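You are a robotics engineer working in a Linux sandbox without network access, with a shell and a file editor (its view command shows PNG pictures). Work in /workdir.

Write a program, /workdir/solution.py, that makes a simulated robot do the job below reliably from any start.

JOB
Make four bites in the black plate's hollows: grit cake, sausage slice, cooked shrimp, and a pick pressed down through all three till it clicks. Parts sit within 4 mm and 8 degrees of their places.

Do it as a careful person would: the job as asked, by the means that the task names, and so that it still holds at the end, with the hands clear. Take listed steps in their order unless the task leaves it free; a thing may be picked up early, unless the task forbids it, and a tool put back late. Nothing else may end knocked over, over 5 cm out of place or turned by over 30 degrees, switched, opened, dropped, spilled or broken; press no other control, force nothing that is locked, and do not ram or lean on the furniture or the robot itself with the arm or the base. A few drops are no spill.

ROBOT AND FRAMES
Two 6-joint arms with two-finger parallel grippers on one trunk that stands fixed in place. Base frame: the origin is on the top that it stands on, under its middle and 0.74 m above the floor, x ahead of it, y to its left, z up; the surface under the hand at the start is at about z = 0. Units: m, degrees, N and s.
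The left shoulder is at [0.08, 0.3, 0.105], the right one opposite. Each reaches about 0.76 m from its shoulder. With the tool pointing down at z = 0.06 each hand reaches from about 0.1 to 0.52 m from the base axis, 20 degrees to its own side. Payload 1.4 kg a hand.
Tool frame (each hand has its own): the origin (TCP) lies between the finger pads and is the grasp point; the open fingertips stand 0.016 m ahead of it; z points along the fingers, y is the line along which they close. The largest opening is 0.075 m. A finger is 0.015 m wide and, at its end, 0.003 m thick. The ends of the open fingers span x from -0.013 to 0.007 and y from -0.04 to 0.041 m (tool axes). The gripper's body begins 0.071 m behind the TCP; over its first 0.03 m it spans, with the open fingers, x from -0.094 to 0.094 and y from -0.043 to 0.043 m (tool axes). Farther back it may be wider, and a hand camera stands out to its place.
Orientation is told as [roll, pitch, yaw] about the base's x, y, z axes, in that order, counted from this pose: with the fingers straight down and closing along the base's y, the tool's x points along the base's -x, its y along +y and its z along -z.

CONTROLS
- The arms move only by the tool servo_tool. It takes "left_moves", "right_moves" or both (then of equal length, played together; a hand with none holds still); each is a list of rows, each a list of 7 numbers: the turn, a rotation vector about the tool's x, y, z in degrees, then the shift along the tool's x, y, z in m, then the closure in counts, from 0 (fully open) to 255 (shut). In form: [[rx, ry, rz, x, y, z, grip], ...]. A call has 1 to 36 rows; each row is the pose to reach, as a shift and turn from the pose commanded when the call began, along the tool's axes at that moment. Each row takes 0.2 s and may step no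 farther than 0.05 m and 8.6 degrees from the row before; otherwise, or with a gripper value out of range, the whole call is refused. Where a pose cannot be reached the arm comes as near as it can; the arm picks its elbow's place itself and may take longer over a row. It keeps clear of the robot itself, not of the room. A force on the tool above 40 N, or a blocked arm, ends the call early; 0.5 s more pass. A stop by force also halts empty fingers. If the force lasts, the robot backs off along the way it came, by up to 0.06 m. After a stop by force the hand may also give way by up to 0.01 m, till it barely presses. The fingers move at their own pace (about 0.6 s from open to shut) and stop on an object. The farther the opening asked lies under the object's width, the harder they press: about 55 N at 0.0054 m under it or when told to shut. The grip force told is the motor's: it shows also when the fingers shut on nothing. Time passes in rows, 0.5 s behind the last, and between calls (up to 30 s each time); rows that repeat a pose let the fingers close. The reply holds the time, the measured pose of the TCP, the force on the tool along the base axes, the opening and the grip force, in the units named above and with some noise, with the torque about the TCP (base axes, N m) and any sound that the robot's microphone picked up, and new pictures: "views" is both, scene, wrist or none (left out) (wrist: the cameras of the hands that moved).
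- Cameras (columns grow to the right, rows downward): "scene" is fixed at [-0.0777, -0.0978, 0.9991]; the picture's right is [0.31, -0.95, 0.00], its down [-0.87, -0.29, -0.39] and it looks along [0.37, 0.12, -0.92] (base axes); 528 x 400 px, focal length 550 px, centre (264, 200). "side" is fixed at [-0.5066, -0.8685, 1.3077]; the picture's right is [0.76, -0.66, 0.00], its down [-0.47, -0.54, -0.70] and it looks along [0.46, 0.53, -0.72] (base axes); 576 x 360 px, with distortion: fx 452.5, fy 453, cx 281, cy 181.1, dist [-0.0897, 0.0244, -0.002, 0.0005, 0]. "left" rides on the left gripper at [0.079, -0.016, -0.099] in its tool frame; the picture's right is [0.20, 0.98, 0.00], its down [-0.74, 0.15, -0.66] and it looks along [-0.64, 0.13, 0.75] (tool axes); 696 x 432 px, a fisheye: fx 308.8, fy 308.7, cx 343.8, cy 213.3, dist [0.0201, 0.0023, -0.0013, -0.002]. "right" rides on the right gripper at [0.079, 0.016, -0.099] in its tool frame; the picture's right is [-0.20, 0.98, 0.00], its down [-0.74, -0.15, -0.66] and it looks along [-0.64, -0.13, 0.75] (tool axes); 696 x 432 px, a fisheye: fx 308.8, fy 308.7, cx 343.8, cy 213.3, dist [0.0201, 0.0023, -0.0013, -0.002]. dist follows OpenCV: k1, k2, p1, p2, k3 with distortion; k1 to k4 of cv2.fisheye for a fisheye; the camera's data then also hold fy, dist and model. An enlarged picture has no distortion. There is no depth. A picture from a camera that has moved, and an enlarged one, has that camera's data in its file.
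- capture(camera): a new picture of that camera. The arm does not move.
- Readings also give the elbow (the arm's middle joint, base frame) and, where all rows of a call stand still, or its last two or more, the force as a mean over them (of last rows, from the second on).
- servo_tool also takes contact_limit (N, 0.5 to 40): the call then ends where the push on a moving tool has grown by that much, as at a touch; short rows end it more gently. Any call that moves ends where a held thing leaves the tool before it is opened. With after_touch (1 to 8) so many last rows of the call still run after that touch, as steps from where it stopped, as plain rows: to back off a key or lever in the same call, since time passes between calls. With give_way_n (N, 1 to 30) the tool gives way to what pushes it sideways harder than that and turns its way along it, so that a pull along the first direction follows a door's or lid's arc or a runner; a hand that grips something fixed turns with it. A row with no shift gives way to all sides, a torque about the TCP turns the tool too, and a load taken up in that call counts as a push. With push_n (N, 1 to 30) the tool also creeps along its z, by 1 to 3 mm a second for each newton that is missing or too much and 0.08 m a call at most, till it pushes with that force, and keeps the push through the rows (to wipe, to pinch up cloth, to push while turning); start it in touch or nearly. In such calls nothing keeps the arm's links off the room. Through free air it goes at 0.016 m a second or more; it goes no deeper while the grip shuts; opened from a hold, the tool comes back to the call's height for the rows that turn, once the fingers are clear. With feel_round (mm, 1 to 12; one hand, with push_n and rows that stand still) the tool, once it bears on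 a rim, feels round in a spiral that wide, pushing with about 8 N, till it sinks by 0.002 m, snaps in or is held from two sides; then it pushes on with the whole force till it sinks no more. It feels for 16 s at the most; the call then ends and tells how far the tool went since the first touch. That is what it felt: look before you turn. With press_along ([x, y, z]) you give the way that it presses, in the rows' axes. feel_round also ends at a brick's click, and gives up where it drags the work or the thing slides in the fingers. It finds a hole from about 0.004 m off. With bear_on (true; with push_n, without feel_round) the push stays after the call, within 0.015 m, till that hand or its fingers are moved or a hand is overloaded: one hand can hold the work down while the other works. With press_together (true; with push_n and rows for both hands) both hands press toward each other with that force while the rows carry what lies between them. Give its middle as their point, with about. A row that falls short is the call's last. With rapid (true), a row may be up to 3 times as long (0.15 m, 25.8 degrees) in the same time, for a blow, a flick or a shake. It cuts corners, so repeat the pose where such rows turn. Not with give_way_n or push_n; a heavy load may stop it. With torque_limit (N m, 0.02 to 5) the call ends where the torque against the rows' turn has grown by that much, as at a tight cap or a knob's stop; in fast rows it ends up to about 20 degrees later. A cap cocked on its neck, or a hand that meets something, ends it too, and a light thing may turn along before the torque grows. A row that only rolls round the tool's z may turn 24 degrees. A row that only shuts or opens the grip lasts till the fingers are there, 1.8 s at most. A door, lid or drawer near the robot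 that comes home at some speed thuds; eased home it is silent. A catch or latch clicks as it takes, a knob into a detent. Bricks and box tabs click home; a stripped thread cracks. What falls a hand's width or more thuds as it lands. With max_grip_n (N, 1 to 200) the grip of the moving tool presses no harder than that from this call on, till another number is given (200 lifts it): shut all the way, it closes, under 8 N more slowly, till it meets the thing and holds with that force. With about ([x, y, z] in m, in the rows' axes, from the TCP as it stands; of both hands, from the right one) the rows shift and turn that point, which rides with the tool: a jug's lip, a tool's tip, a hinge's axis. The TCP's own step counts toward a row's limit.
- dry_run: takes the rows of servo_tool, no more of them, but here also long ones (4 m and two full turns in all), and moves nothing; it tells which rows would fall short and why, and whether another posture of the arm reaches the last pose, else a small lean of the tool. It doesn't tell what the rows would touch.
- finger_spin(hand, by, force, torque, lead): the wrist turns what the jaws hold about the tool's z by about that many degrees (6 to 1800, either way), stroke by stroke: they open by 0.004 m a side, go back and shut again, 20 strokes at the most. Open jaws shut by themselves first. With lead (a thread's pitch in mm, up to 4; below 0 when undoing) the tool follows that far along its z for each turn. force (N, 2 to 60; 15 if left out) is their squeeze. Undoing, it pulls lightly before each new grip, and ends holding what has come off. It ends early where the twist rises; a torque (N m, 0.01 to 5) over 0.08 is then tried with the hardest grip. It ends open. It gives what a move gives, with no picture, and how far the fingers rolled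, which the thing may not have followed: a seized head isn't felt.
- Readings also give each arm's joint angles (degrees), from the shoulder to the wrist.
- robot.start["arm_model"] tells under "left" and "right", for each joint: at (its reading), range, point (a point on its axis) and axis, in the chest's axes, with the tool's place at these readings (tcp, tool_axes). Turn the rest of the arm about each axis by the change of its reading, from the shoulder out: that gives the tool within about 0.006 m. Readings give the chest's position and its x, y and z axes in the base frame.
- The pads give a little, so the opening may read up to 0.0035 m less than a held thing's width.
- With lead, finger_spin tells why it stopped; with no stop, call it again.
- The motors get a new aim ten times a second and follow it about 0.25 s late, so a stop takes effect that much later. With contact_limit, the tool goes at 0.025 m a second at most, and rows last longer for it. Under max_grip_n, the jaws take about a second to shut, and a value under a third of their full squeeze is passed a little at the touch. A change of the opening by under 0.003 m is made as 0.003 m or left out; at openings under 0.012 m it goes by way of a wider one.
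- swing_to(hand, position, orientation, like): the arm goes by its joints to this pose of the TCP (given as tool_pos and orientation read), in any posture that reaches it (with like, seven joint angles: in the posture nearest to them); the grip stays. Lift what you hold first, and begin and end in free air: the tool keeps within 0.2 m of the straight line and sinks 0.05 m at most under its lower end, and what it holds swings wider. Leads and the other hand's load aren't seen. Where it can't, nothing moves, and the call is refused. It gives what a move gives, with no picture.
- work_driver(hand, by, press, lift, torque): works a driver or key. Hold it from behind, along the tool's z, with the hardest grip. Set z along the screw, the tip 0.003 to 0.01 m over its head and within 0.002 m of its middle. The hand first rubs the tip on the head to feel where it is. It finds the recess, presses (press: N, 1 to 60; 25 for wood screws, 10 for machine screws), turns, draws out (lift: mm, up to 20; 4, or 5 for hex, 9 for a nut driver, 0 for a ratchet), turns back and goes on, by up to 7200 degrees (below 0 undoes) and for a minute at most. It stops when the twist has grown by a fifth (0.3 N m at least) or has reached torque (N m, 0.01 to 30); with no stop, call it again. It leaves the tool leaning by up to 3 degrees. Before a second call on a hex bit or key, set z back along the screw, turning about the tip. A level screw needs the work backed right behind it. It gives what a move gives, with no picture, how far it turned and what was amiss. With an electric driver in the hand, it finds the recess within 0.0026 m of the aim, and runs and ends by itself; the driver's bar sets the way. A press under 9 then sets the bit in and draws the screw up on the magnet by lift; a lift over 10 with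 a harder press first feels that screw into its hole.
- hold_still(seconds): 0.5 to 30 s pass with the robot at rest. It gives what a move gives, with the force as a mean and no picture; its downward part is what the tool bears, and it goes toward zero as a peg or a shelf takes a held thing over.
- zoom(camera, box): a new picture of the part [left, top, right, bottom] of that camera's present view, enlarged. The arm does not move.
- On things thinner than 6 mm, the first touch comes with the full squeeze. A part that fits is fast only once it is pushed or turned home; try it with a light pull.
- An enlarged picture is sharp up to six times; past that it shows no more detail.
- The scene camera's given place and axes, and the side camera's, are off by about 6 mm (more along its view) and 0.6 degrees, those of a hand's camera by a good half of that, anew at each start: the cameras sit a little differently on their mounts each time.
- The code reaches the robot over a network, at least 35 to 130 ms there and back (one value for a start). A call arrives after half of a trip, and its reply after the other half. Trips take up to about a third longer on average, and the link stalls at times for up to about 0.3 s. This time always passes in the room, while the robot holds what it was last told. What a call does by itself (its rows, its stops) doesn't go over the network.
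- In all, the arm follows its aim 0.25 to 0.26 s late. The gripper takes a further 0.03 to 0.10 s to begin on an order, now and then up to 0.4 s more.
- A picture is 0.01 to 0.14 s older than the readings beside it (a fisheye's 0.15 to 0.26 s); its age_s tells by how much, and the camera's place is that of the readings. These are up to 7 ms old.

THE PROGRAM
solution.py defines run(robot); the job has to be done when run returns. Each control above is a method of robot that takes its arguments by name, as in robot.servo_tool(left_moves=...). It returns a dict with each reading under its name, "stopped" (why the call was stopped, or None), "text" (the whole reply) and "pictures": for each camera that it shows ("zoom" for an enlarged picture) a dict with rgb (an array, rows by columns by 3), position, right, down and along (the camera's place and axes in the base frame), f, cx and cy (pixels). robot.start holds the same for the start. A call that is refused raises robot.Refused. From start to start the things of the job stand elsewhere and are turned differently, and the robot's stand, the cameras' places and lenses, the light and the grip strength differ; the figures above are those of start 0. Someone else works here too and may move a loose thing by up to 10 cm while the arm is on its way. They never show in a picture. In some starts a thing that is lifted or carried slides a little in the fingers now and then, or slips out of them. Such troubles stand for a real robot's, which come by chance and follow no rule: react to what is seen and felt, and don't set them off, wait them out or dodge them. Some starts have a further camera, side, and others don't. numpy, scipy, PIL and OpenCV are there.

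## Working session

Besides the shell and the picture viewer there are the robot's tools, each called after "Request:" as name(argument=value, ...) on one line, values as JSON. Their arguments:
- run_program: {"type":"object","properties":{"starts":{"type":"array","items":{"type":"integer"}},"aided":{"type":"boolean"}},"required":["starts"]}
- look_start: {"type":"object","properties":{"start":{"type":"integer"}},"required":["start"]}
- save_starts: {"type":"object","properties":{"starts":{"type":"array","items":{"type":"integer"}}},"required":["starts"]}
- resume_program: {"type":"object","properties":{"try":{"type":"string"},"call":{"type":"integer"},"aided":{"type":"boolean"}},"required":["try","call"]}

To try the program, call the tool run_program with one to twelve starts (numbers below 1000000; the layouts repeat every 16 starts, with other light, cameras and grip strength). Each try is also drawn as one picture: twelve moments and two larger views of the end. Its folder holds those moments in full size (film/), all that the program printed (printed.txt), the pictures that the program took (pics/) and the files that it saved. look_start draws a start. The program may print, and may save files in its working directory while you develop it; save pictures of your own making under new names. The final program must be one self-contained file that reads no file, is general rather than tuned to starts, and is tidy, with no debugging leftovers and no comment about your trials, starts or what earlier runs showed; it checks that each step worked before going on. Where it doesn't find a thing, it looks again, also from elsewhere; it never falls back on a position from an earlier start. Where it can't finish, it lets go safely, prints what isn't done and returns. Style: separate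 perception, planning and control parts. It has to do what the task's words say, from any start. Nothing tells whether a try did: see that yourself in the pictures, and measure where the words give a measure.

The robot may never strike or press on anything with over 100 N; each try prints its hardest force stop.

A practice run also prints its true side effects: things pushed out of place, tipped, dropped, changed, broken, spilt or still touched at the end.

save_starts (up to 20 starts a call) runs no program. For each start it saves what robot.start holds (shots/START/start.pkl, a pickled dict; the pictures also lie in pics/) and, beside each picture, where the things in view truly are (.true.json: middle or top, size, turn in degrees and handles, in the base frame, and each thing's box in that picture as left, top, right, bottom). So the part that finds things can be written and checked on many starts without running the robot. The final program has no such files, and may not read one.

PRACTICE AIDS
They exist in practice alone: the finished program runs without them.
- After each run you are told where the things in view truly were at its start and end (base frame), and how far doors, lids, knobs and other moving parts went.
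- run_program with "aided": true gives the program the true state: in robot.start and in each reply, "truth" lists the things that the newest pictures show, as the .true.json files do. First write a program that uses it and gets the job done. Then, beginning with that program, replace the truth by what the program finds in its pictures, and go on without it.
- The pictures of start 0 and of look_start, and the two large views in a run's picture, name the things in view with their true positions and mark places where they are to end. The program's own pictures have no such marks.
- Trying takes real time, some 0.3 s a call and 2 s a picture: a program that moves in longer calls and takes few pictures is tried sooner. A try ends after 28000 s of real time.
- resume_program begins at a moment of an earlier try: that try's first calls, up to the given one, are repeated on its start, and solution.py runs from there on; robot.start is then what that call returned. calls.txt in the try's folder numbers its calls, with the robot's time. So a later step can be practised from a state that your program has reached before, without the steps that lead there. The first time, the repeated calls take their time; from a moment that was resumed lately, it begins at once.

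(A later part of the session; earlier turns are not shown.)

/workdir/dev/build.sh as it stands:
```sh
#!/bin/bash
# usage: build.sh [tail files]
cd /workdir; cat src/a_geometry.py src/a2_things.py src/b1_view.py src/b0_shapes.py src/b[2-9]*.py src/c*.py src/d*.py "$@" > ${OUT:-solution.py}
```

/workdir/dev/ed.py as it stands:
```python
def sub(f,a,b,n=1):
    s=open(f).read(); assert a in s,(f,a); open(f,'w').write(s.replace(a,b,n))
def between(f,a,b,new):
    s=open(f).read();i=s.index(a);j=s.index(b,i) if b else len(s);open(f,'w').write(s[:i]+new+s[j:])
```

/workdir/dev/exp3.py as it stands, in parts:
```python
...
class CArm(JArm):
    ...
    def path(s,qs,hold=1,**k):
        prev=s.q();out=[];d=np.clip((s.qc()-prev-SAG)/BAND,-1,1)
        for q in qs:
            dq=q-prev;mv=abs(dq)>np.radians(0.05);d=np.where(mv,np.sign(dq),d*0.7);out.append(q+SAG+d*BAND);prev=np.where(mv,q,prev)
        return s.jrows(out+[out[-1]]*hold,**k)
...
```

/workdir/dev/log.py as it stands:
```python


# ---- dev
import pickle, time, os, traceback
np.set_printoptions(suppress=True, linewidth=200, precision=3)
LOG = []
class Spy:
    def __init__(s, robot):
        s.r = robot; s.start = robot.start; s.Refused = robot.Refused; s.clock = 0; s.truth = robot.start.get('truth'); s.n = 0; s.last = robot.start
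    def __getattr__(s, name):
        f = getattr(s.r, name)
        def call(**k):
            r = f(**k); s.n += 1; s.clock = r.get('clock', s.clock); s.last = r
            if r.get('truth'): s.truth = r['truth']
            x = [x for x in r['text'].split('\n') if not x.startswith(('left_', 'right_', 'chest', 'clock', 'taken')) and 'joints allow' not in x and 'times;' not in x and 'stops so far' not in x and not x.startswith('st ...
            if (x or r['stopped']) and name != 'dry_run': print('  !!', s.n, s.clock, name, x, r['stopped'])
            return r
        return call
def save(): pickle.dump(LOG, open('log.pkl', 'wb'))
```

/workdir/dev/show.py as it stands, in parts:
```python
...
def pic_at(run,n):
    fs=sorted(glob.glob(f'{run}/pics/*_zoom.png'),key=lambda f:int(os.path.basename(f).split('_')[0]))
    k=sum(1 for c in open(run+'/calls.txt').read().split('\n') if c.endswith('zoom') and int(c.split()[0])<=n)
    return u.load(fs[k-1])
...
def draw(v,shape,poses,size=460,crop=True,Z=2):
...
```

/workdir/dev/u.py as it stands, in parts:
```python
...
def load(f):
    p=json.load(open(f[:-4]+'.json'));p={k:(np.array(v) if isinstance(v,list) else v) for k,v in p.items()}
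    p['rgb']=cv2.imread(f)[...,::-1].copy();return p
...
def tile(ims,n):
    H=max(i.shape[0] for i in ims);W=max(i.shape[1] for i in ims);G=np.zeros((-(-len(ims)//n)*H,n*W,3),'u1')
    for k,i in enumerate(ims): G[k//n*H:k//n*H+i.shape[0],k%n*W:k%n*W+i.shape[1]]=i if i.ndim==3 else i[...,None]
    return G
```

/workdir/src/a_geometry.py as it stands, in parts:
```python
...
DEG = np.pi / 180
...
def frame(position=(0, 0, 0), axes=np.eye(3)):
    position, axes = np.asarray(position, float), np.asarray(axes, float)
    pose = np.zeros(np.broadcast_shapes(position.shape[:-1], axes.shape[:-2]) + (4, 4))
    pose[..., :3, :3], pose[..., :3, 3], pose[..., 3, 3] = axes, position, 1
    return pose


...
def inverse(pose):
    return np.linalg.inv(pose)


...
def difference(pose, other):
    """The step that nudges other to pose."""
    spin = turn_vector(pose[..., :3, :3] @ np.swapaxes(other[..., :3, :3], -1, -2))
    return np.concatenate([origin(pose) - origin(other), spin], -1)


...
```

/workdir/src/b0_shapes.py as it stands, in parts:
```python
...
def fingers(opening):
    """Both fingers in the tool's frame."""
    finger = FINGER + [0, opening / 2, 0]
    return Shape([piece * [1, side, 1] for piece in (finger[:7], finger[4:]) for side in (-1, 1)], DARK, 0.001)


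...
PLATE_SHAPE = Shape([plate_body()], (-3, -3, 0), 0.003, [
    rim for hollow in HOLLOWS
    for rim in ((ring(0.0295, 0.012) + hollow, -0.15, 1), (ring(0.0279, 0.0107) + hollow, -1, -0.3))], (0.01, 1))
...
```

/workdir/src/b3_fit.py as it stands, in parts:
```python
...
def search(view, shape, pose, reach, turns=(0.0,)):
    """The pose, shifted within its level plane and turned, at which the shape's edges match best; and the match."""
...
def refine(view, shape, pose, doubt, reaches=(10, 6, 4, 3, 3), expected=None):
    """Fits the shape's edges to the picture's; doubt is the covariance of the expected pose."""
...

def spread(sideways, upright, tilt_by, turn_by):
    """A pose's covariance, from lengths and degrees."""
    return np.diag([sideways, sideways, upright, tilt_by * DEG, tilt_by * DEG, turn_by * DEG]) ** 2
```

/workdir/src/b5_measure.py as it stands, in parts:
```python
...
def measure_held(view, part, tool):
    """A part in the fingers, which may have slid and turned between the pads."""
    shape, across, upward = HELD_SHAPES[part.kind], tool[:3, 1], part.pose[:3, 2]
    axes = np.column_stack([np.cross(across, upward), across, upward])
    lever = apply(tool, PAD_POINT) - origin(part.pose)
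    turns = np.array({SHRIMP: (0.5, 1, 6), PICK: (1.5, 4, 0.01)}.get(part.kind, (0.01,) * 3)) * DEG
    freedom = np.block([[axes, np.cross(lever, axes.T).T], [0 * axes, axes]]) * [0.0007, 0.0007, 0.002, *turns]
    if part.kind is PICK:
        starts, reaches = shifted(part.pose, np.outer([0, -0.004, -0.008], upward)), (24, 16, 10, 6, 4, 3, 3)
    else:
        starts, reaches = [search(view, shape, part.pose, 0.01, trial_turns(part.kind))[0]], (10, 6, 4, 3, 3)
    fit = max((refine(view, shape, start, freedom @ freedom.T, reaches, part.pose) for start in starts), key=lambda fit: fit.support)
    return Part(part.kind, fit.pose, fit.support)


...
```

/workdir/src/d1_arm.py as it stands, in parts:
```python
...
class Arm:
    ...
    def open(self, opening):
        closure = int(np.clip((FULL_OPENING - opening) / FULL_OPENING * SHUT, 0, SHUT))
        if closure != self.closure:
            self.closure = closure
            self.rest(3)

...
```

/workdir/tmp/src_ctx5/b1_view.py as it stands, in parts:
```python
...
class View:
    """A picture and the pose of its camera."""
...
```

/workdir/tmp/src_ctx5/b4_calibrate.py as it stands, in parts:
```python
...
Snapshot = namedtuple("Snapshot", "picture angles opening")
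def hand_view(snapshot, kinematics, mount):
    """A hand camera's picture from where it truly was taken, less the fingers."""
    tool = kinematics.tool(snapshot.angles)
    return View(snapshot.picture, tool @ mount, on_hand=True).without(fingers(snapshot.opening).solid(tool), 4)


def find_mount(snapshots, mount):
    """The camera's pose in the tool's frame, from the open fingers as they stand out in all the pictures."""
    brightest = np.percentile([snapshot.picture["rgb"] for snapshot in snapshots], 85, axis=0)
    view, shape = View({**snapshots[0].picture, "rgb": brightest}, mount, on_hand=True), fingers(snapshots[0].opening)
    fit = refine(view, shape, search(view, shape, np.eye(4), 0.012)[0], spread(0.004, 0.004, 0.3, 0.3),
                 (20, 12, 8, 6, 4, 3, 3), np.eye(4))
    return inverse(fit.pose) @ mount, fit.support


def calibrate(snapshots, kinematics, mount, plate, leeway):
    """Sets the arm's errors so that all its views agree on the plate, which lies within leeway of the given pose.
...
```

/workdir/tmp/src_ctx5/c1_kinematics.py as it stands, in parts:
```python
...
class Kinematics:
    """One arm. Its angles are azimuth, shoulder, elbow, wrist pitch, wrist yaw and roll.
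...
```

Request:
run_program(starts=[1], aided=true)

```text
start 1: the program ran to its end; ended at 905 s after 685 calls; force stops 0; side effects: none; picture: runs/029_start1/film.png
truly, at the start (base frame, m): long stoneware plate middle [0.271, -0.075, 0.006], turned -92.0 degrees; grit cake middle [0.065, 0.146, 0.01], turned -45.0 degrees; sausage slice middle [0.392, 0.276, 0.005], turned -129.0 degrees; cooked shrimp middle [0.406, 0.034, 0.011], turned -75.0 degrees; grit cake middle [0.284, 0.254, 0.01], turned 34.0 degrees; sausage slice middle [0.477, 0.253, 0.005], turned -11.0 degrees; cooked shrimp middle [0.415, -0.044, 0.011], turned 15.0 degrees; grit cake middle [0.405, 0.159, 0.01], turned 113.0 degrees; sausage slice middle [0.13, -0.066, 0.005], turned -106.0 degrees; cooked shrimp middle [0.421, -0.12, 0.011], turned 130.0 degrees; grit cake middle [0.137, 0.037, 0.01], turned -50.0 degrees; sausage slice middle [0.137, -0.161, 0.005], turned -157.0 degrees; cooked shrimp middle [0.428, -0.198, 0.011], turned -155.0 degrees; bamboo pick middle [0.245, -0.339, 0.044], turned -98.0 degrees; bamboo pick middle [0.291, -0.345, 0.044], turned -98.0 degrees; bamboo pick middle [0.337, -0.352, 0.044], turned -98.0 degrees
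truly, at the end (base frame, m): long stoneware plate middle [0.271, -0.075, 0.006], turned -92.0 degrees; grit cake middle [0.271, -0.038, 0.017], turned -58.0 degrees; sausage slice middle [0.268, -0.116, 0.032], turned 178.0 degrees; cooked shrimp middle [0.27, -0.038, 0.044], turned 26.0 degrees; grit cake middle [0.274, 0.04, 0.017], turned 1.0 degrees; sausage slice middle [0.272, -0.038, 0.032], turned -74.0 degrees; cooked shrimp middle [0.268, -0.114, 0.044], turned 28.0 degrees; grit cake middle [0.268, -0.116, 0.017], turned 71.0 degrees; sausage slice middle [0.274, 0.04, 0.032], turned 141.0 degrees; cooked shrimp middle [0.266, -0.194, 0.044], turned 27.0 degrees; grit cake middle [0.266, -0.193, 0.017], turned -42.0 degrees; sausage slice middle [0.266, -0.193, 0.032], turned -60.0 degrees; cooked shrimp middle [0.275, 0.041, 0.044], turned 29.0 degrees; bamboo pick middle [0.268, -0.116, 0.05], turned -11.0 degrees; bamboo pick middle [0.266, -0.193, 0.05], turned -23.0 degrees; bamboo pick middle [0.274, 0.04, 0.05], turned 0.0 degrees
Setback: the right hand's views of the plate do not agree.
Setback: the right hand's views of the plate do not agree.
  !! 417 485.2 servo_tool ['heard: snap'] None
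  !! 615 796.0 servo_tool ['heard: snap'] None
  !! 649 850.2 servo_tool ['heard: snap'] None
  !! 678 893.8 servo_tool ['heard: snap'] None
Bite 1: done.
Bite 2: done.
Bite 3: done.
Bite 4: done.
calls 685 clock 904.6 real 957 cpu 46
```

```bash
cd /workdir; grep -E "MOVE|PLACED|LOOSE|SETBACK|NOWAY|BARRED|calib|survey|press" runs/029_start1/trace.txt | cut -c1-200
```

```text
27 13 survey plate [0.265 -0.087 0.000] -92.0 card [0.482 -0.060 0.000] [4, 3, 4, 4] spots 12
51 50 calib [15.3 12.3 2.4 3.5 4.8 9.0 10.6] plate d [1.4 5.2 0.0 0.0 0.0 -0.5] off [-0.0 0.7 0.2 -0.5 -1.0 1.2]
51 50 SETBACK the right hand's views of the plate do not agree
74 50 survey plate [0.265 -0.087 0.000] -92.0 card [0.482 -0.060 0.000] [4, 3, 4, 4] spots 12
98 88 calib [18.8 17.3 4.1 4.5 7.3 11.8 14.2] plate d [1.1 4.2 0.0 0.0 0.0 -0.4] off [-0.1 0.9 0.2 -0.5 -1.1 1.5]
98 88 SETBACK the right hand's views of the plate do not agree
121 88 survey plate [0.265 -0.087 0.000] -92.0 card [0.482 -0.060 0.000] [4, 3, 4, 4] spots 12
145 126 calib [1.4 1.5 1.8 1.1 0.9 1.1 1.2] plate d [3.0 9.6 0.0 0.0 0.0 -0.4] off [-0.0 0.3 0.6 -0.9 -0.5 -0.6]
170 162 calib [1.6 0.7 2.9 1.9 1.2 0.8 1.4] plate d [-3.2 12.7 0.0 0.0 0.0 0.1] off [-0.0 0.3 0.5 2.8 1.5 1.6]
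227 182 MOVE grit cake right [0.131 0.024 -0.001] -> 3 cost 0.3 lean 0
248 215 PLACED grit cake 3 [0.3 0.9 7.1] 
248 215 MOVE grit cake left [0.277 0.241 -0.001] -> 0 cost 0.0 lean 7
272 254 PLACED grit cake 0 [-0.3 -0.3 6.9] 
272 254 MOVE grit cake left [0.059 0.132 -0.001] -> 1 cost 0.0 lean 7
292 280 PLACED grit cake 1 [0.4 -0.1 7.0] 
292 280 MOVE grit cake left [0.396 0.147 -0.001] -> 2 cost 0.1 lean 15
313 308 PLACED grit cake 2 [0.6 -0.1 6.9] 
313 308 MOVE sausage slice left [0.125 -0.077 -0.000] -> 0 cost 0.9 lean 10
335 340 PLACED sausage slice 0 [0.4 -0.4 27.1] 
335 340 MOVE shrimp right [0.422 -0.209 0.004] -> 0 cost 1.7 lean 7
364 395 LEFT LOOSE shrimp 0
364 395 MOVE shrimp left [0.271 0.030 0.037] -> 0 cost 0.1 lean 7
390 438 PLACED shrimp 0 [-0.1 -0.9 37.0] 0.1
390 438 MOVE pick right [0.333 -0.362 0.005] -> 0 cost 0.4 lean 15
415 482   before press [0.1 0.5 6.3 -0.4 -0.0 0.0]
418 486   press True [-0.2 -2.8 0.3 -0.5 0.1 -0.2] calls 3
422 491 PLACED pick 0 [1.8 -0.6 11.0] 
422 491 MOVE sausage slice right [0.131 -0.172 -0.000] -> 3 cost 0.3 lean 0
445 526 PLACED sausage slice 3 [-0.0 0.3 27.0] 
445 526 MOVE sausage slice left [0.467 0.239 -0.000] -> 1 cost 0.0 lean 7
469 566 PLACED sausage slice 1 [0.7 0.2 27.0] 
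469 566 MOVE sausage slice left [0.383 0.262 -0.000] -> 2 cost 0.1 lean 15
493 601 PLACED sausage slice 2 [0.2 -0.1 27.0] 
493 601 MOVE shrimp left [0.407 -0.054 0.004] -> 2 cost 0.3 lean 15
515 630 LEFT LOOSE shrimp 2
515 630 MOVE shrimp right [0.262 -0.126 0.037] -> 2 cost 0.3 lean 7
544 678 PLACED shrimp 2 [-0.1 -1.3 37.1] 0.2
544 678 MOVE shrimp right [0.414 -0.131 0.004] -> 3 cost 0.4 lean 7
567 714 PLACED shrimp 3 [0.5 -0.6 37.1] -0.1
567 714 MOVE shrimp left [0.400 0.023 0.004] -> 1 cost 0.4 lean 7
590 753 PLACED shrimp 1 [-0.4 -1.9 37.1] -0.4
590 753 MOVE pick right [0.378 -0.368 0.005] -> 1 cost 0.4 lean 15
613 793   before press [0.4 0.8 5.6 -0.1 0.1 -0.1]
616 797   press True [0.0 -1.9 0.6 -0.3 0.3 -0.4] calls 3
620 802 PLACED pick 1 [1.7 -1.0 11.0] 
620 802 MOVE pick right [0.242 -0.350 0.005] -> 2 cost 0.4 lean 15
647 847   before press [-0.5 -0.6 4.6 -0.2 0.3 -0.2]
650 851   press True [-0.7 -1.9 1.0 -0.1 0.4 -0.3] calls 3
654 856 PLACED pick 2 [1.2 -1.2 11.0] 
654 856 MOVE pick right [0.287 -0.356 0.005] -> 3 cost 0.5 lean 15
676 891   before press [0.1 0.1 5.3 -0.2 0.4 -0.2]
679 895   press True [-0.9 -1.2 0.7 -0.3 0.6 -0.4] calls 3
683 899 PLACED pick 3 [1.2 -0.2 11.0] 
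```

View /workdir/runs/029_start1/film.png

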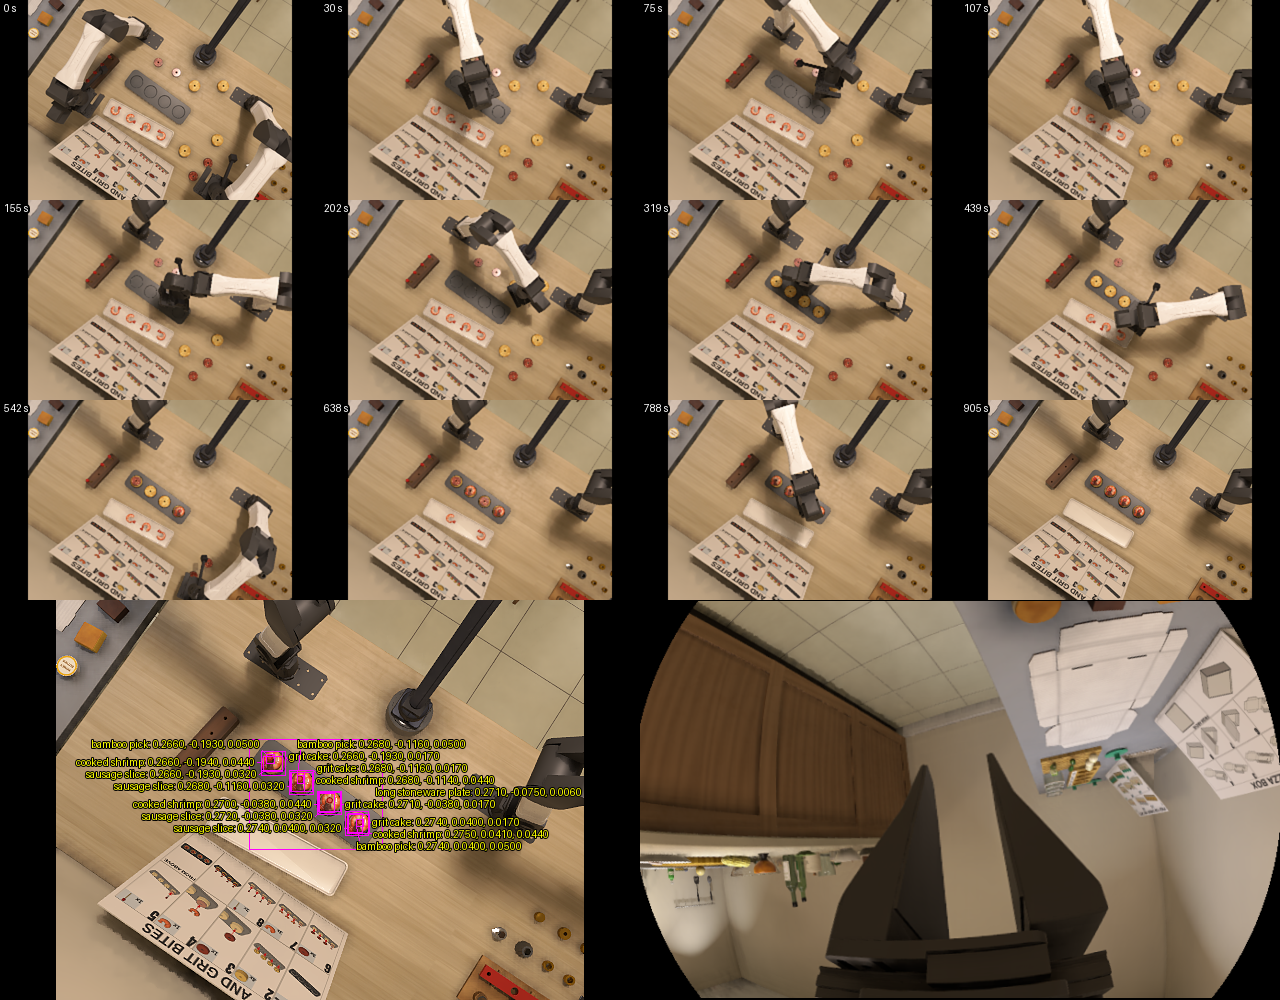

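```bash
cd /workdir; cat dev/lib.py dev/show.py; ls runs/029_start1/pics | sed -n 1,80p | tr '\n' ' '
```

```text
import sys,os; sys.path.insert(0,'/workdir/dev')
import u,pickle,json,glob,time
from u import wr,tile,shot,truth
for f in ['a_geometry','a2_things','b1_view','b0_shapes']+sorted(os.path.basename(f)[:-3] for p in('b[2-9]*','c*','d*') for f in glob.glob(f'/workdir/src/{p}.py')):
    exec(compile(open(f'/workdir/src/{f}.py').read(),f,'exec'))
def kind_of(t): return {'grit cake':CAKE,'sausage slice':SAUSAGE,'cooked shrimp':SHRIMP,'bamboo pick':PICK}.get(t['name'])
def plate_of(T):
    pl=[t for t in T if 'plate' in t['name']][0];return level([*pl['centre'][:2],0],(pl['yaw']%180-180)*DEG)
import sys; sys.path.insert(0,"/workdir/dev")
from lib import *
KN={k.name:k for k in KINDS}
def pic_at(run,n):
    fs=sorted(glob.glob(f'{run}/pics/*_zoom.png'),key=lambda f:int(os.path.basename(f).split('_')[0]))
    k=sum(1 for c in open(run+'/calls.txt').read().split('\n') if c.endswith('zoom') and int(c.split()[0])<=n)
    return u.load(fs[k-1])
def view_of(run,l):
    p=pic_at(run,l['n']);v=View(p,l['pose']);v.hidden=np.unpackbits(l['hidden'])[:v.hidden.size].reshape(v.hidden.shape);v.colours=np.where(v.hidden[...,None],np.nan,v.colours);return v
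def shape_of(l): return PLATE_SHAPE if l['tag']=='plate' else (HELD_SHAPES if l['tag']=='held' else SHAPES)[KN[l['kind']]]
def draw(v,shape,poses,size=460,crop=True,Z=2):
    im=np.uint8(np.clip(v.rgb*np.where(v.hidden[...,None],0.6,1.15),0,255));im=cv2.resize(im,None,fx=Z,fy=Z,interpolation=cv2.INTER_CUBIC);A=[]
    for pose,c in zip(poses,[(0,90,255),(0,255,0),(255,0,255)]):
        px=(v.project(apply(pose,shape.edges(v,pose)[0]))+0.5)*Z;A.append(px)
        for q in px: cv2.circle(im,np.int32(q).tolist(),2,c,-1)
    if crop:
        A=np.vstack(A);m=(A.min(0)+A.max(0))/2;h=np.ptp(A,axis=0).max()*0.65+10
        im=cv2.warpAffine(im,np.array([[1,0,h-m[0]],[0,1,h-m[1]]]),(int(2*h),int(2*h)))
    return cv2.resize(im,(size,size),interpolation=cv2.INTER_AREA)
if __name__=='__main__':
    run=glob.glob(f'/workdir/runs/{sys.argv[1]}*')[0];L=pickle.load(open(run+'/log.pkl','rb'));ims=[]
    for n in map(int,sys.argv[2:]):
        for l in L:
            if l['n']==n and 'result' in l:
                im=draw(view_of(run,l),shape_of(l),[l['prior'],l['result']],crop=l['tag']!='plate');cv2.putText(im,'%d %s'%(n,l['tag']),(5,20),0,0.6,(255,255,255),2);ims.append(im)
    wr('/workdir/tmp/a.png',tile(ims,3))
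000_left.json 000_left.png 000_right.json 000_right.png 000_scene.json 000_scene.png 000_side.json 000_side.png 007_scene.json 007_scene.png 008_zoom.json 008_zoom.png 009_zoom.json 009_zoom.png 010_zoom.json 010_zoom.png 011_zoom.json 011_zoom.png 012_zoom.json 012_zoom.png 013_zoom.json 013_zoom.png 014_zoom.json 014_zoom.png 015_zoom.json 015_zoom.png 016_zoom.json 016_zoom.png 017_zoom.json 017_zoom.png 018_zoom.json 018_zoom.png 019_zoom.json 019_zoom.png 020_zoom.json 020_zoom.png 021_zoom.json 021_zoom.png 022_zoom.json 022_zoom.png 023_zoom.json 023_zoom.png 024_zoom.json 024_zoom.png 025_zoom.json 025_zoom.png 026_zoom.json 026_zoom.png 027_zoom.json 027_zoom.png 028_zoom.json 028_zoom.png 029_zoom.json 029_zoom.png 034_zoom.json 034_zoom.png 037_zoom.json 037_zoom.png 041_zoom.json 041_zoom.png 044_zoom.json 044_zoom.png 048_zoom.json 048_zoom.png 051_zoom.json 051_zoom.png 055_zoom.json 055_zoom.png 059_scene.json 059_scene.png 060_scene.json 060_scene.png 061_zoom.json 061_zoom.png 062_zoom.json 062_zoom.png 063_zoom.json 063_zoom.png 064_zoom.json 064_zoom.png 
```

```bash
cd /workdir; cat > tmp/recal.py <<'EOF'
import sys; sys.path.insert(0,"/workdir/dev")
from show import *
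np.set_printoptions(suppress=True,linewidth=200,precision=2)
run=glob.glob(f'/workdir/runs/{sys.argv[1]}*')[0];L=pickle.load(open(run+'/log.pkl','rb'))
st=[l for l in L if l['tag']=='start'][0]['start']
C=[l for l in L if l['tag']=='cal']
groups=[];last=-9
for l in C:
    if l['n']-last>12 or groups[-1][0]['arm']!=l['arm']: groups.append([])
    groups[-1].append(l);last=l['n']
_U=np.array([1e3]*3+[1/DEG]*3)
for g in groups:
    K=Kinematics(st['arm_model'][g[0]['arm']],st['chest position'])
    S=[Snapshot(pic_at(run,l['n']),l['angles'],l['opening']) for l in g]
    mount,sup=find_mount(S,g[0]['mount'])
    print(g[0]['arm'],[l['n'] for l in g],'mount d',difference(mount,g[0]['mount'])*_U,'sup %.2f'%sup)
    m2,seen,mis=calibrate(S,K,mount,g[0]['plate'],0.012)
    print('  ',mis,difference(seen,g[0]['plate'])*_U,K.offsets/DEG)
    if len(sys.argv)>2 and int(sys.argv[2])==g[0]['n']:
        ims=[]
        for s in S:
            v=hand_view(s,K,m2);f=refine(v,PLATE_SHAPE,seen,spread(.004,.004,1,1),(16,8,5,3,3));print(s.angles/DEG,difference(f.pose,seen)*_U,f.support)
            ims.append(draw(v,PLATE_SHAPE,[seen,f.pose],crop=False))
        br=np.percentile([s.picture['rgb'] for s in S],85,axis=0);v=View({**S[0].picture,'rgb':br},mount,on_hand=True)
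        ims.append(draw(v,fingers(S[0].opening),[np.eye(4)],crop=False))
        wr('/workdir/tmp/a.png',tile(ims,3))
EOF
python tmp/recal.py 029 30
```

```text
right [30, 33, 36, 39, 42, 45, 48] mount d [-0.52  0.68  1.95 -0.25 -0.04  0.35] sup 0.50
   [15.27 12.29  2.39  3.54  4.8   9.   10.57] [ 1.43  5.19  0.    0.    0.   -0.51] [-0.02  0.69  0.18 -0.48 -1.    1.18]
[ 57.96 -20.17 122.32  50.98 -19.96 -92.86] [-1.15  5.79  0.97 -1.16 -0.25 -0.55] 0.9029126213592233
[ 30.01 -39.85 114.75  82.43 -10.96 -67.47] [-0.15  4.75 -1.14 -1.05 -0.26 -0.22] 0.9216867469879518
[46.43 -1.22 88.98 79.91  2.52 12.08] [-0.05  0.03  0.94 -0.02 -0.16 -0.15] 0.9322709163346613
[ 72.36  34.93  48.64  97.44 -15.99  35.31] [ 1.2  -0.07  1.08  0.02  0.25  0.17] 0.9066666666666666
[ 79.18  -0.51 104.55  56.03 -27.78  36.61] [-0.4  -1.55 -1.02  0.16  0.15  0.23] 0.9081081081081082
[ 11.72 -40.99 127.89  68.8   22.78  72.67] [-1.32 -4.1  -1.51  0.15  0.41 -0.05] 0.8403614457831325
[  7.87 -14.72  97.11  97.43  20.66 104.18] [ 2.36 -4.24  1.36  0.11  0.68 -0.07] 0.937799043062201
right [77, 80, 83, 86, 89, 92, 95] mount d [ 1.07  1.85 -0.5  -0.28 -0.12  0.42] sup 0.49
   [18.79 17.27  4.08  4.48  7.27 11.77 14.2 ] [ 1.12  4.23  0.    0.    0.   -0.37] [-0.06  0.92  0.15 -0.54 -1.09  1.46]
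right [124, 127, 130, 133, 136, 139, 142] mount d [-5.96 -3.29 10.62 -0.    0.19  0.08] sup 0.95
   [1.42 1.45 1.76 1.11 0.93 1.14 1.19] [ 2.97  9.58  0.    0.    0.   -0.38] [-0.03  0.26  0.63 -0.94 -0.49 -0.58]
left [149, 152, 155, 158, 161, 164, 167] mount d [-1.77  0.74  5.48  0.25 -0.1  -0.25] sup 0.95
   [1.63 0.66 2.86 1.87 1.22 0.82 1.43] [-3.24 12.66  0.    0.    0.    0.06] [-0.01  0.33  0.51  2.75  1.46  1.64]
```

```bash
cd /workdir; python - <<'EOF'
import sys; sys.path.insert(0,"/workdir/dev")
from ed import *
between('src/b4_calibrate.py','    fit = refine(view, shape, search(view, shape, np.eye(4), 0.012)[0]','    return inverse(fit.pose) @ mount','''    starts = [search(view, shape, frame(depth * mount[:3, 2]), 0.012)[0] for depth in np.linspace(-0.018, 0.018, 7)]
    fit = best_fit(refine(view, shape, start, spread(0.006, 0.006, 0.3, 0.3), (20, 12, 8, 6, 4, 3, 3), np.eye(4)) for start in starts)
''')
sub('src/b3_fit.py','def spread(','''def best_fit(fits):
    return max(fits, key=lambda fit: fit.support)


def spread(''')
sub('src/b5_measure.py','fit = max((refine(view, shape, start, freedom @ freedom.T, reaches, part.pose) for start in starts), key=lambda fit: fit.support)','fit = best_fit(refine(view, shape, start, freedom @ freedom.T, reaches, part.pose) for start in starts)')
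EOF
python tmp/recal.py 029 30
cat > tmp/mounts.py <<'EOF'
import sys; sys.path.insert(0,"/workdir/dev")
from show import *
EOF
grep -A45 "^335 340 MOVE" runs/029_start1/trace.txt | grep -v "aim-read" | cut -c1-170 | head -40;  grep -A22 "^493 601 MOVE" runs/029_start1/trace.txt | grep -v "aim-read" | cut -c1-170
```

```text
right [30, 33, 36, 39, 42, 45, 48] mount d [-5.97 -3.29 10.63 -0.    0.2   0.08] sup 0.95
   [0.9  1.48 1.32 1.04 1.06 1.28 1.05] [ 3.07  9.3   0.    0.    0.   -0.48] [-0.03  0.25  0.69 -0.94 -0.56 -0.51]
[ 57.96 -20.17 122.32  50.98 -19.96 -92.86] [ 0.24 -0.19  0.19  0.    0.04  0.03] 0.9038461538461539
[ 30.01 -39.85 114.75  82.43 -10.96 -67.47] [-0.2  -0.37 -0.28  0.14 -0.22  0.17] 0.9216867469879518
[46.43 -1.22 88.98 79.91  2.52 12.08] [0.14 0.41 0.19 0.08 0.13 0.02] 0.9518072289156626
[ 72.36  34.93  48.64  97.44 -15.99  35.31] [-0.23 -0.38  0.38 -0.16  0.12 -0.  ] 0.9066666666666666
[ 79.18  -0.51 104.55  56.03 -27.78  36.61] [-0.22  0.34 -0.16  0.04  0.01 -0.06] 0.9081081081081082
[ 11.72 -40.99 127.89  68.8   22.78  72.67] [ 0.07  0.24 -0.51 -0.07  0.01 -0.01] 0.8403614457831325
[  7.87 -14.72  97.11  97.43  20.66 104.18] [ 0.19  0.03  0.37 -0.07 -0.1  -0.02] 0.9388235294117647
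right [77, 80, 83, 86, 89, 92, 95] mount d [-5.97 -3.28 10.63  0.    0.2   0.08] sup 0.95
   [1.5  0.93 4.09 1.9  0.91 1.04 1.29] [ 3.04  9.34  0.    0.    0.   -0.4 ] [-0.03  0.33  0.58 -0.83 -0.53 -0.59]
right [124, 127, 130, 133, 136, 139, 142] mount d [-5.97 -3.29 10.64 -0.    0.19  0.08] sup 0.95
   [1.42 1.46 1.77 1.11 0.93 1.16 1.2 ] [ 2.97  9.59  0.    0.    0.   -0.38] [-0.03  0.26  0.63 -0.94 -0.49 -0.58]
left [149, 152, 155, 158, 161, 164, 167] mount d [-1.77  0.74  5.49  0.25 -0.1  -0.25] sup 0.95
   [1.63 0.67 2.86 1.87 1.22 0.82 1.43] [-3.24 12.65  0.    0.    0.    0.06] [-0.01  0.33  0.51  2.75  1.46  1.64]
335 340 MOVE shrimp right [0.422 -0.209 0.004] -> 0 cost 1.7 lean 7
341 356   measure shri [0.424 -0.209 0.004] d [2.0 -0.7 0.1 -0.9] sup 0.81 cand 0.90 vs true [-0.2 3.3 1.7] tilt 0 yaw 0
343 358   settle [-0.6 -1.0 -1.1 0.0 0.2 -0.1] calls 1
345 362   settle [-0.5 -0.5 0.3 -0.1 0.2 0.1] calls 2
347 366   shut 0.0370 6.6 N
349 368   held shri d(tool) [-0.5 -1.5 1.5 -0.4 0.1 -0.6] sup 0.69 tilt 0.4 grip 5.9 vs true [0.2 4.0 0.7] tilt 1 yaw 0
352 375   held shri d(tool) [-0.7 -0.2 0.9 -0.3 -0.2 0.7] sup 0.66 tilt 0.4 grip 6.4 vs true [-1.6 -1.2 0.1] tilt 1 yaw -1
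352 375   plate d [1.2 -0.4 1.3 0.0 0.0 0.2] sup 0.84
352 375   measure saus [0.269 0.030 0.027] d [0.4 0.2 -0.0 -0.0] sup 0.74 cand 0.00 vs true [-0.7 0.0 0.1] tilt 0
359 389   settle [-0.1 0.1 1.1 0.1 -0.2 -0.1] calls 7
359 389      angles [60 29 67 86 8 108]
360 391   settle [-0.4 -0.7 -0.1 -0.1 -0.2 -0.2] calls 1
364 395   plate d [0.1 0.3 0.4 0.0 0.0 0.1] sup 0.85
364 395   measure shri [0.271 0.030 0.037] d [2.2 -0.4 -0.0 0.6] sup 0.81 cand 0.00 vs true [-1.5 -0.8 -0.0] tilt 0 yaw -0
364 395 LEFT LOOSE shrimp 0
364 395 MOVE shrimp left [0.271 0.030 0.037] -> 0 cost 0.1 lean 7
371 412   measure shri [0.271 0.030 0.037] d [-0.5 -0.3 -0.8 0.4] sup 0.88 cand 0.81 vs true [-1.2 -1.2 -0.9] tilt 0 yaw -0
373 415   settle [1.0 -0.2 0.0 -0.1 -0.2 0.3] calls 1
376 420   settle [-0.1 1.0 -0.0 0.2 0.1 0.2] calls 3
378 424   shut 0.0375 4.9 N
380 426   held shri d(tool) [-0.9 1.1 0.3 -0.3 0.7 -0.3] sup 0.67 tilt 0.9 grip 5.3 vs true [-1.0 0.4 -0.7] tilt 0 yaw -0
383 428   held shri d(tool) [-0.6 0.3 1.0 -0.2 -0.3 -0.3] sup 0.71 tilt 0.6 grip 5.0 vs true [-1.5 1.5 -1.4] tilt 1 yaw 0
383 428   plate d [0.1 -0.5 -0.3 -0.0 0.0 -0.1] sup 0.85
383 428   measure saus [0.269 0.030 0.027] d [-0.1 0.3 -0.0 -0.0] sup 0.87 cand 0.00 vs true [-0.9 -0.5 0.1] tilt 0
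385 432   settle [-0.1 -0.5 0.7 -0.1 -0.1 -0.1] calls 2
386 434   settle [-0.1 -0.5 0.4 -0.3 -0.3 -0.2] calls 1
390 438   plate d [-0.0 -0.1 -0.1 -0.0 -0.0 0.1] sup 0.86
390 438   measure shri [0.268 0.030 0.037] d [-0.9 0.1 -0.0 0.1] sup 0.85 cand 0.00 vs true [-1.0 -0.9 -0.0] tilt 0 yaw 0
390 438 PLACED shrimp 0 [-0.1 -0.9 37.0] 0.1
390 438 MOVE pick right [0.333 -0.362 0.005] -> 0 cost 0.4 lean 15
396 451   measure pick [0.334 -0.363 0.006] d [1.0 -1.0 1.3 0.0] sup 0.91 cand 0.91 vs true [-0.5 1.4 1.4] tilt 3
399 455   settle [0.7 -0.4 -1.1 -0.0 -0.1 -0.3] calls 2
400 457   settle [0.7 -0.3 -0.8 0.2 -0.2 -0.2] calls 1
402 460   shut 0.0126 35.5 N
404 462   held pick d(tool) [3.1 -0.9 -0.1 0.4 2.7 -0.1] sup 0.91 tilt 2.6 grip 35.1 vs true [-1.5 -1.1 0.4] tilt 3
407 467   held pick d(tool) [0.7 0.3 -0.0 -0.3 0.8 0.1] sup 0.91 tilt 1.2 grip 34.8 vs true [-0.4 -0.5 0.4] tilt 1
407 467   plate d [-0.0 0.4 0.4 0.0 0.0 -0.2] sup 0.84
407 467   measure shri [0.268 0.031 0.037] d [-0.2 0.1 -0.0 -0.3] sup 0.84 cand 0.00 vs true [-1.1 -1.1 -0.1] tilt 0 yaw -0
408 469   settle [0.1 0.7 1.1 0.2 -0.0 -0.1] calls 1
493 601 MOVE shrimp left [0.407 -0.054 0.004] -> 2 cost 0.3 lean 15
497 605   measure shri [0.409 -0.053 0.004] d [1.8 0.2 -0.4 0.0] sup 0.83 cand 0.90 vs true [-2.7 -0.6 0.2] tilt 0 yaw 1
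499 608   settle [0.3 -0.2 -0.3 0.2 -0.1 0.1] calls 1
502 614   settle [0.8 0.5 0.6 0.1 0.2 0.2] calls 3
504 618   shut 0.0386 5.4 N
506 620   held shri d(tool) [-0.6 0.8 0.5 -0.4 1.2 -0.9] sup 0.71 tilt 1.2 grip 4.5 vs true [-2.0 0.9 0.2] tilt 0 yaw 0
509 622   held shri d(tool) [-0.4 0.3 1.1 -0.1 -0.3 0.1] sup 0.74 tilt 0.3 grip 4.9 vs true [-1.8 1.8 -0.3] tilt 1 yaw 1
509 622   plate d [0.2 -0.1 0.7 -0.0 -0.0 0.2] sup 0.80
509 622   measure saus [0.264 -0.126 0.027] d [-0.2 -0.4 -0.0 0.0] sup 0.84 cand 0.00 vs true [-0.4 -0.7 -0.1] tilt 0
510 624   settle [-0.3 0.2 -0.4 0.3 0.2 0.0] calls 1
511 626   settle [0.2 0.1 0.5 -0.0 -0.0 -0.1] calls 1
515 630   plate d [0.1 -0.0 0.1 -0.0 0.0 -0.0] sup 0.82
515 630   measure shri [0.262 -0.126 0.037] d [-2.3 -0.6 0.1 0.1] sup 0.85 cand 0.00 vs true [-1.4 -0.7 0.1] tilt 0 yaw 1
515 630 LEFT LOOSE shrimp 2
515 630 MOVE shrimp right [0.262 -0.126 0.037] -> 2 cost 0.3 lean 7
521 644   measure shri [0.261 -0.126 0.039] d [-0.4 0.5 1.2 -0.1] sup 0.82 cand 0.85 vs true [-1.9 -1.1 1.4] tilt 0 yaw 1
523 647   settle [-0.1 -0.3 -0.6 -0.1 -0.2 -0.1] calls 1
525 651   settle [-0.3 0.2 -0.0 -0.1 0.0 0.0] calls 2
527 654   shut 0.0392 2.9 N
529 656   held shri d(tool) [-0.9 0.0 1.9 -0.2 0.6 0.3] sup 0.72 tilt 0.7 grip 2.7 vs true [-1.7 -0.2 -0.4] tilt 0 yaw 0
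532 658   held shri d(tool) [-0.5 -0.2 0.8 -0.1 -0.3 0.0] sup 0.72 tilt 0.2 grip 2.7 vs true [-1.9 1.1 -1.2] tilt 1 yaw 1
532 658   plate d [1.0 0.7 -0.0 0.0 -0.0 -0.1] sup 0.85
532 658   measure saus [0.265 -0.126 0.027] d [0.0 -0.5 -0.1 -0.0] sup 0.90 cand 0.00 vs true [-0.3 -0.4 -0.1] tilt 0
```

```bash
cd /workdir; dev/build.sh dev/log.py dev/trace.py
```

```text
(no output)
```

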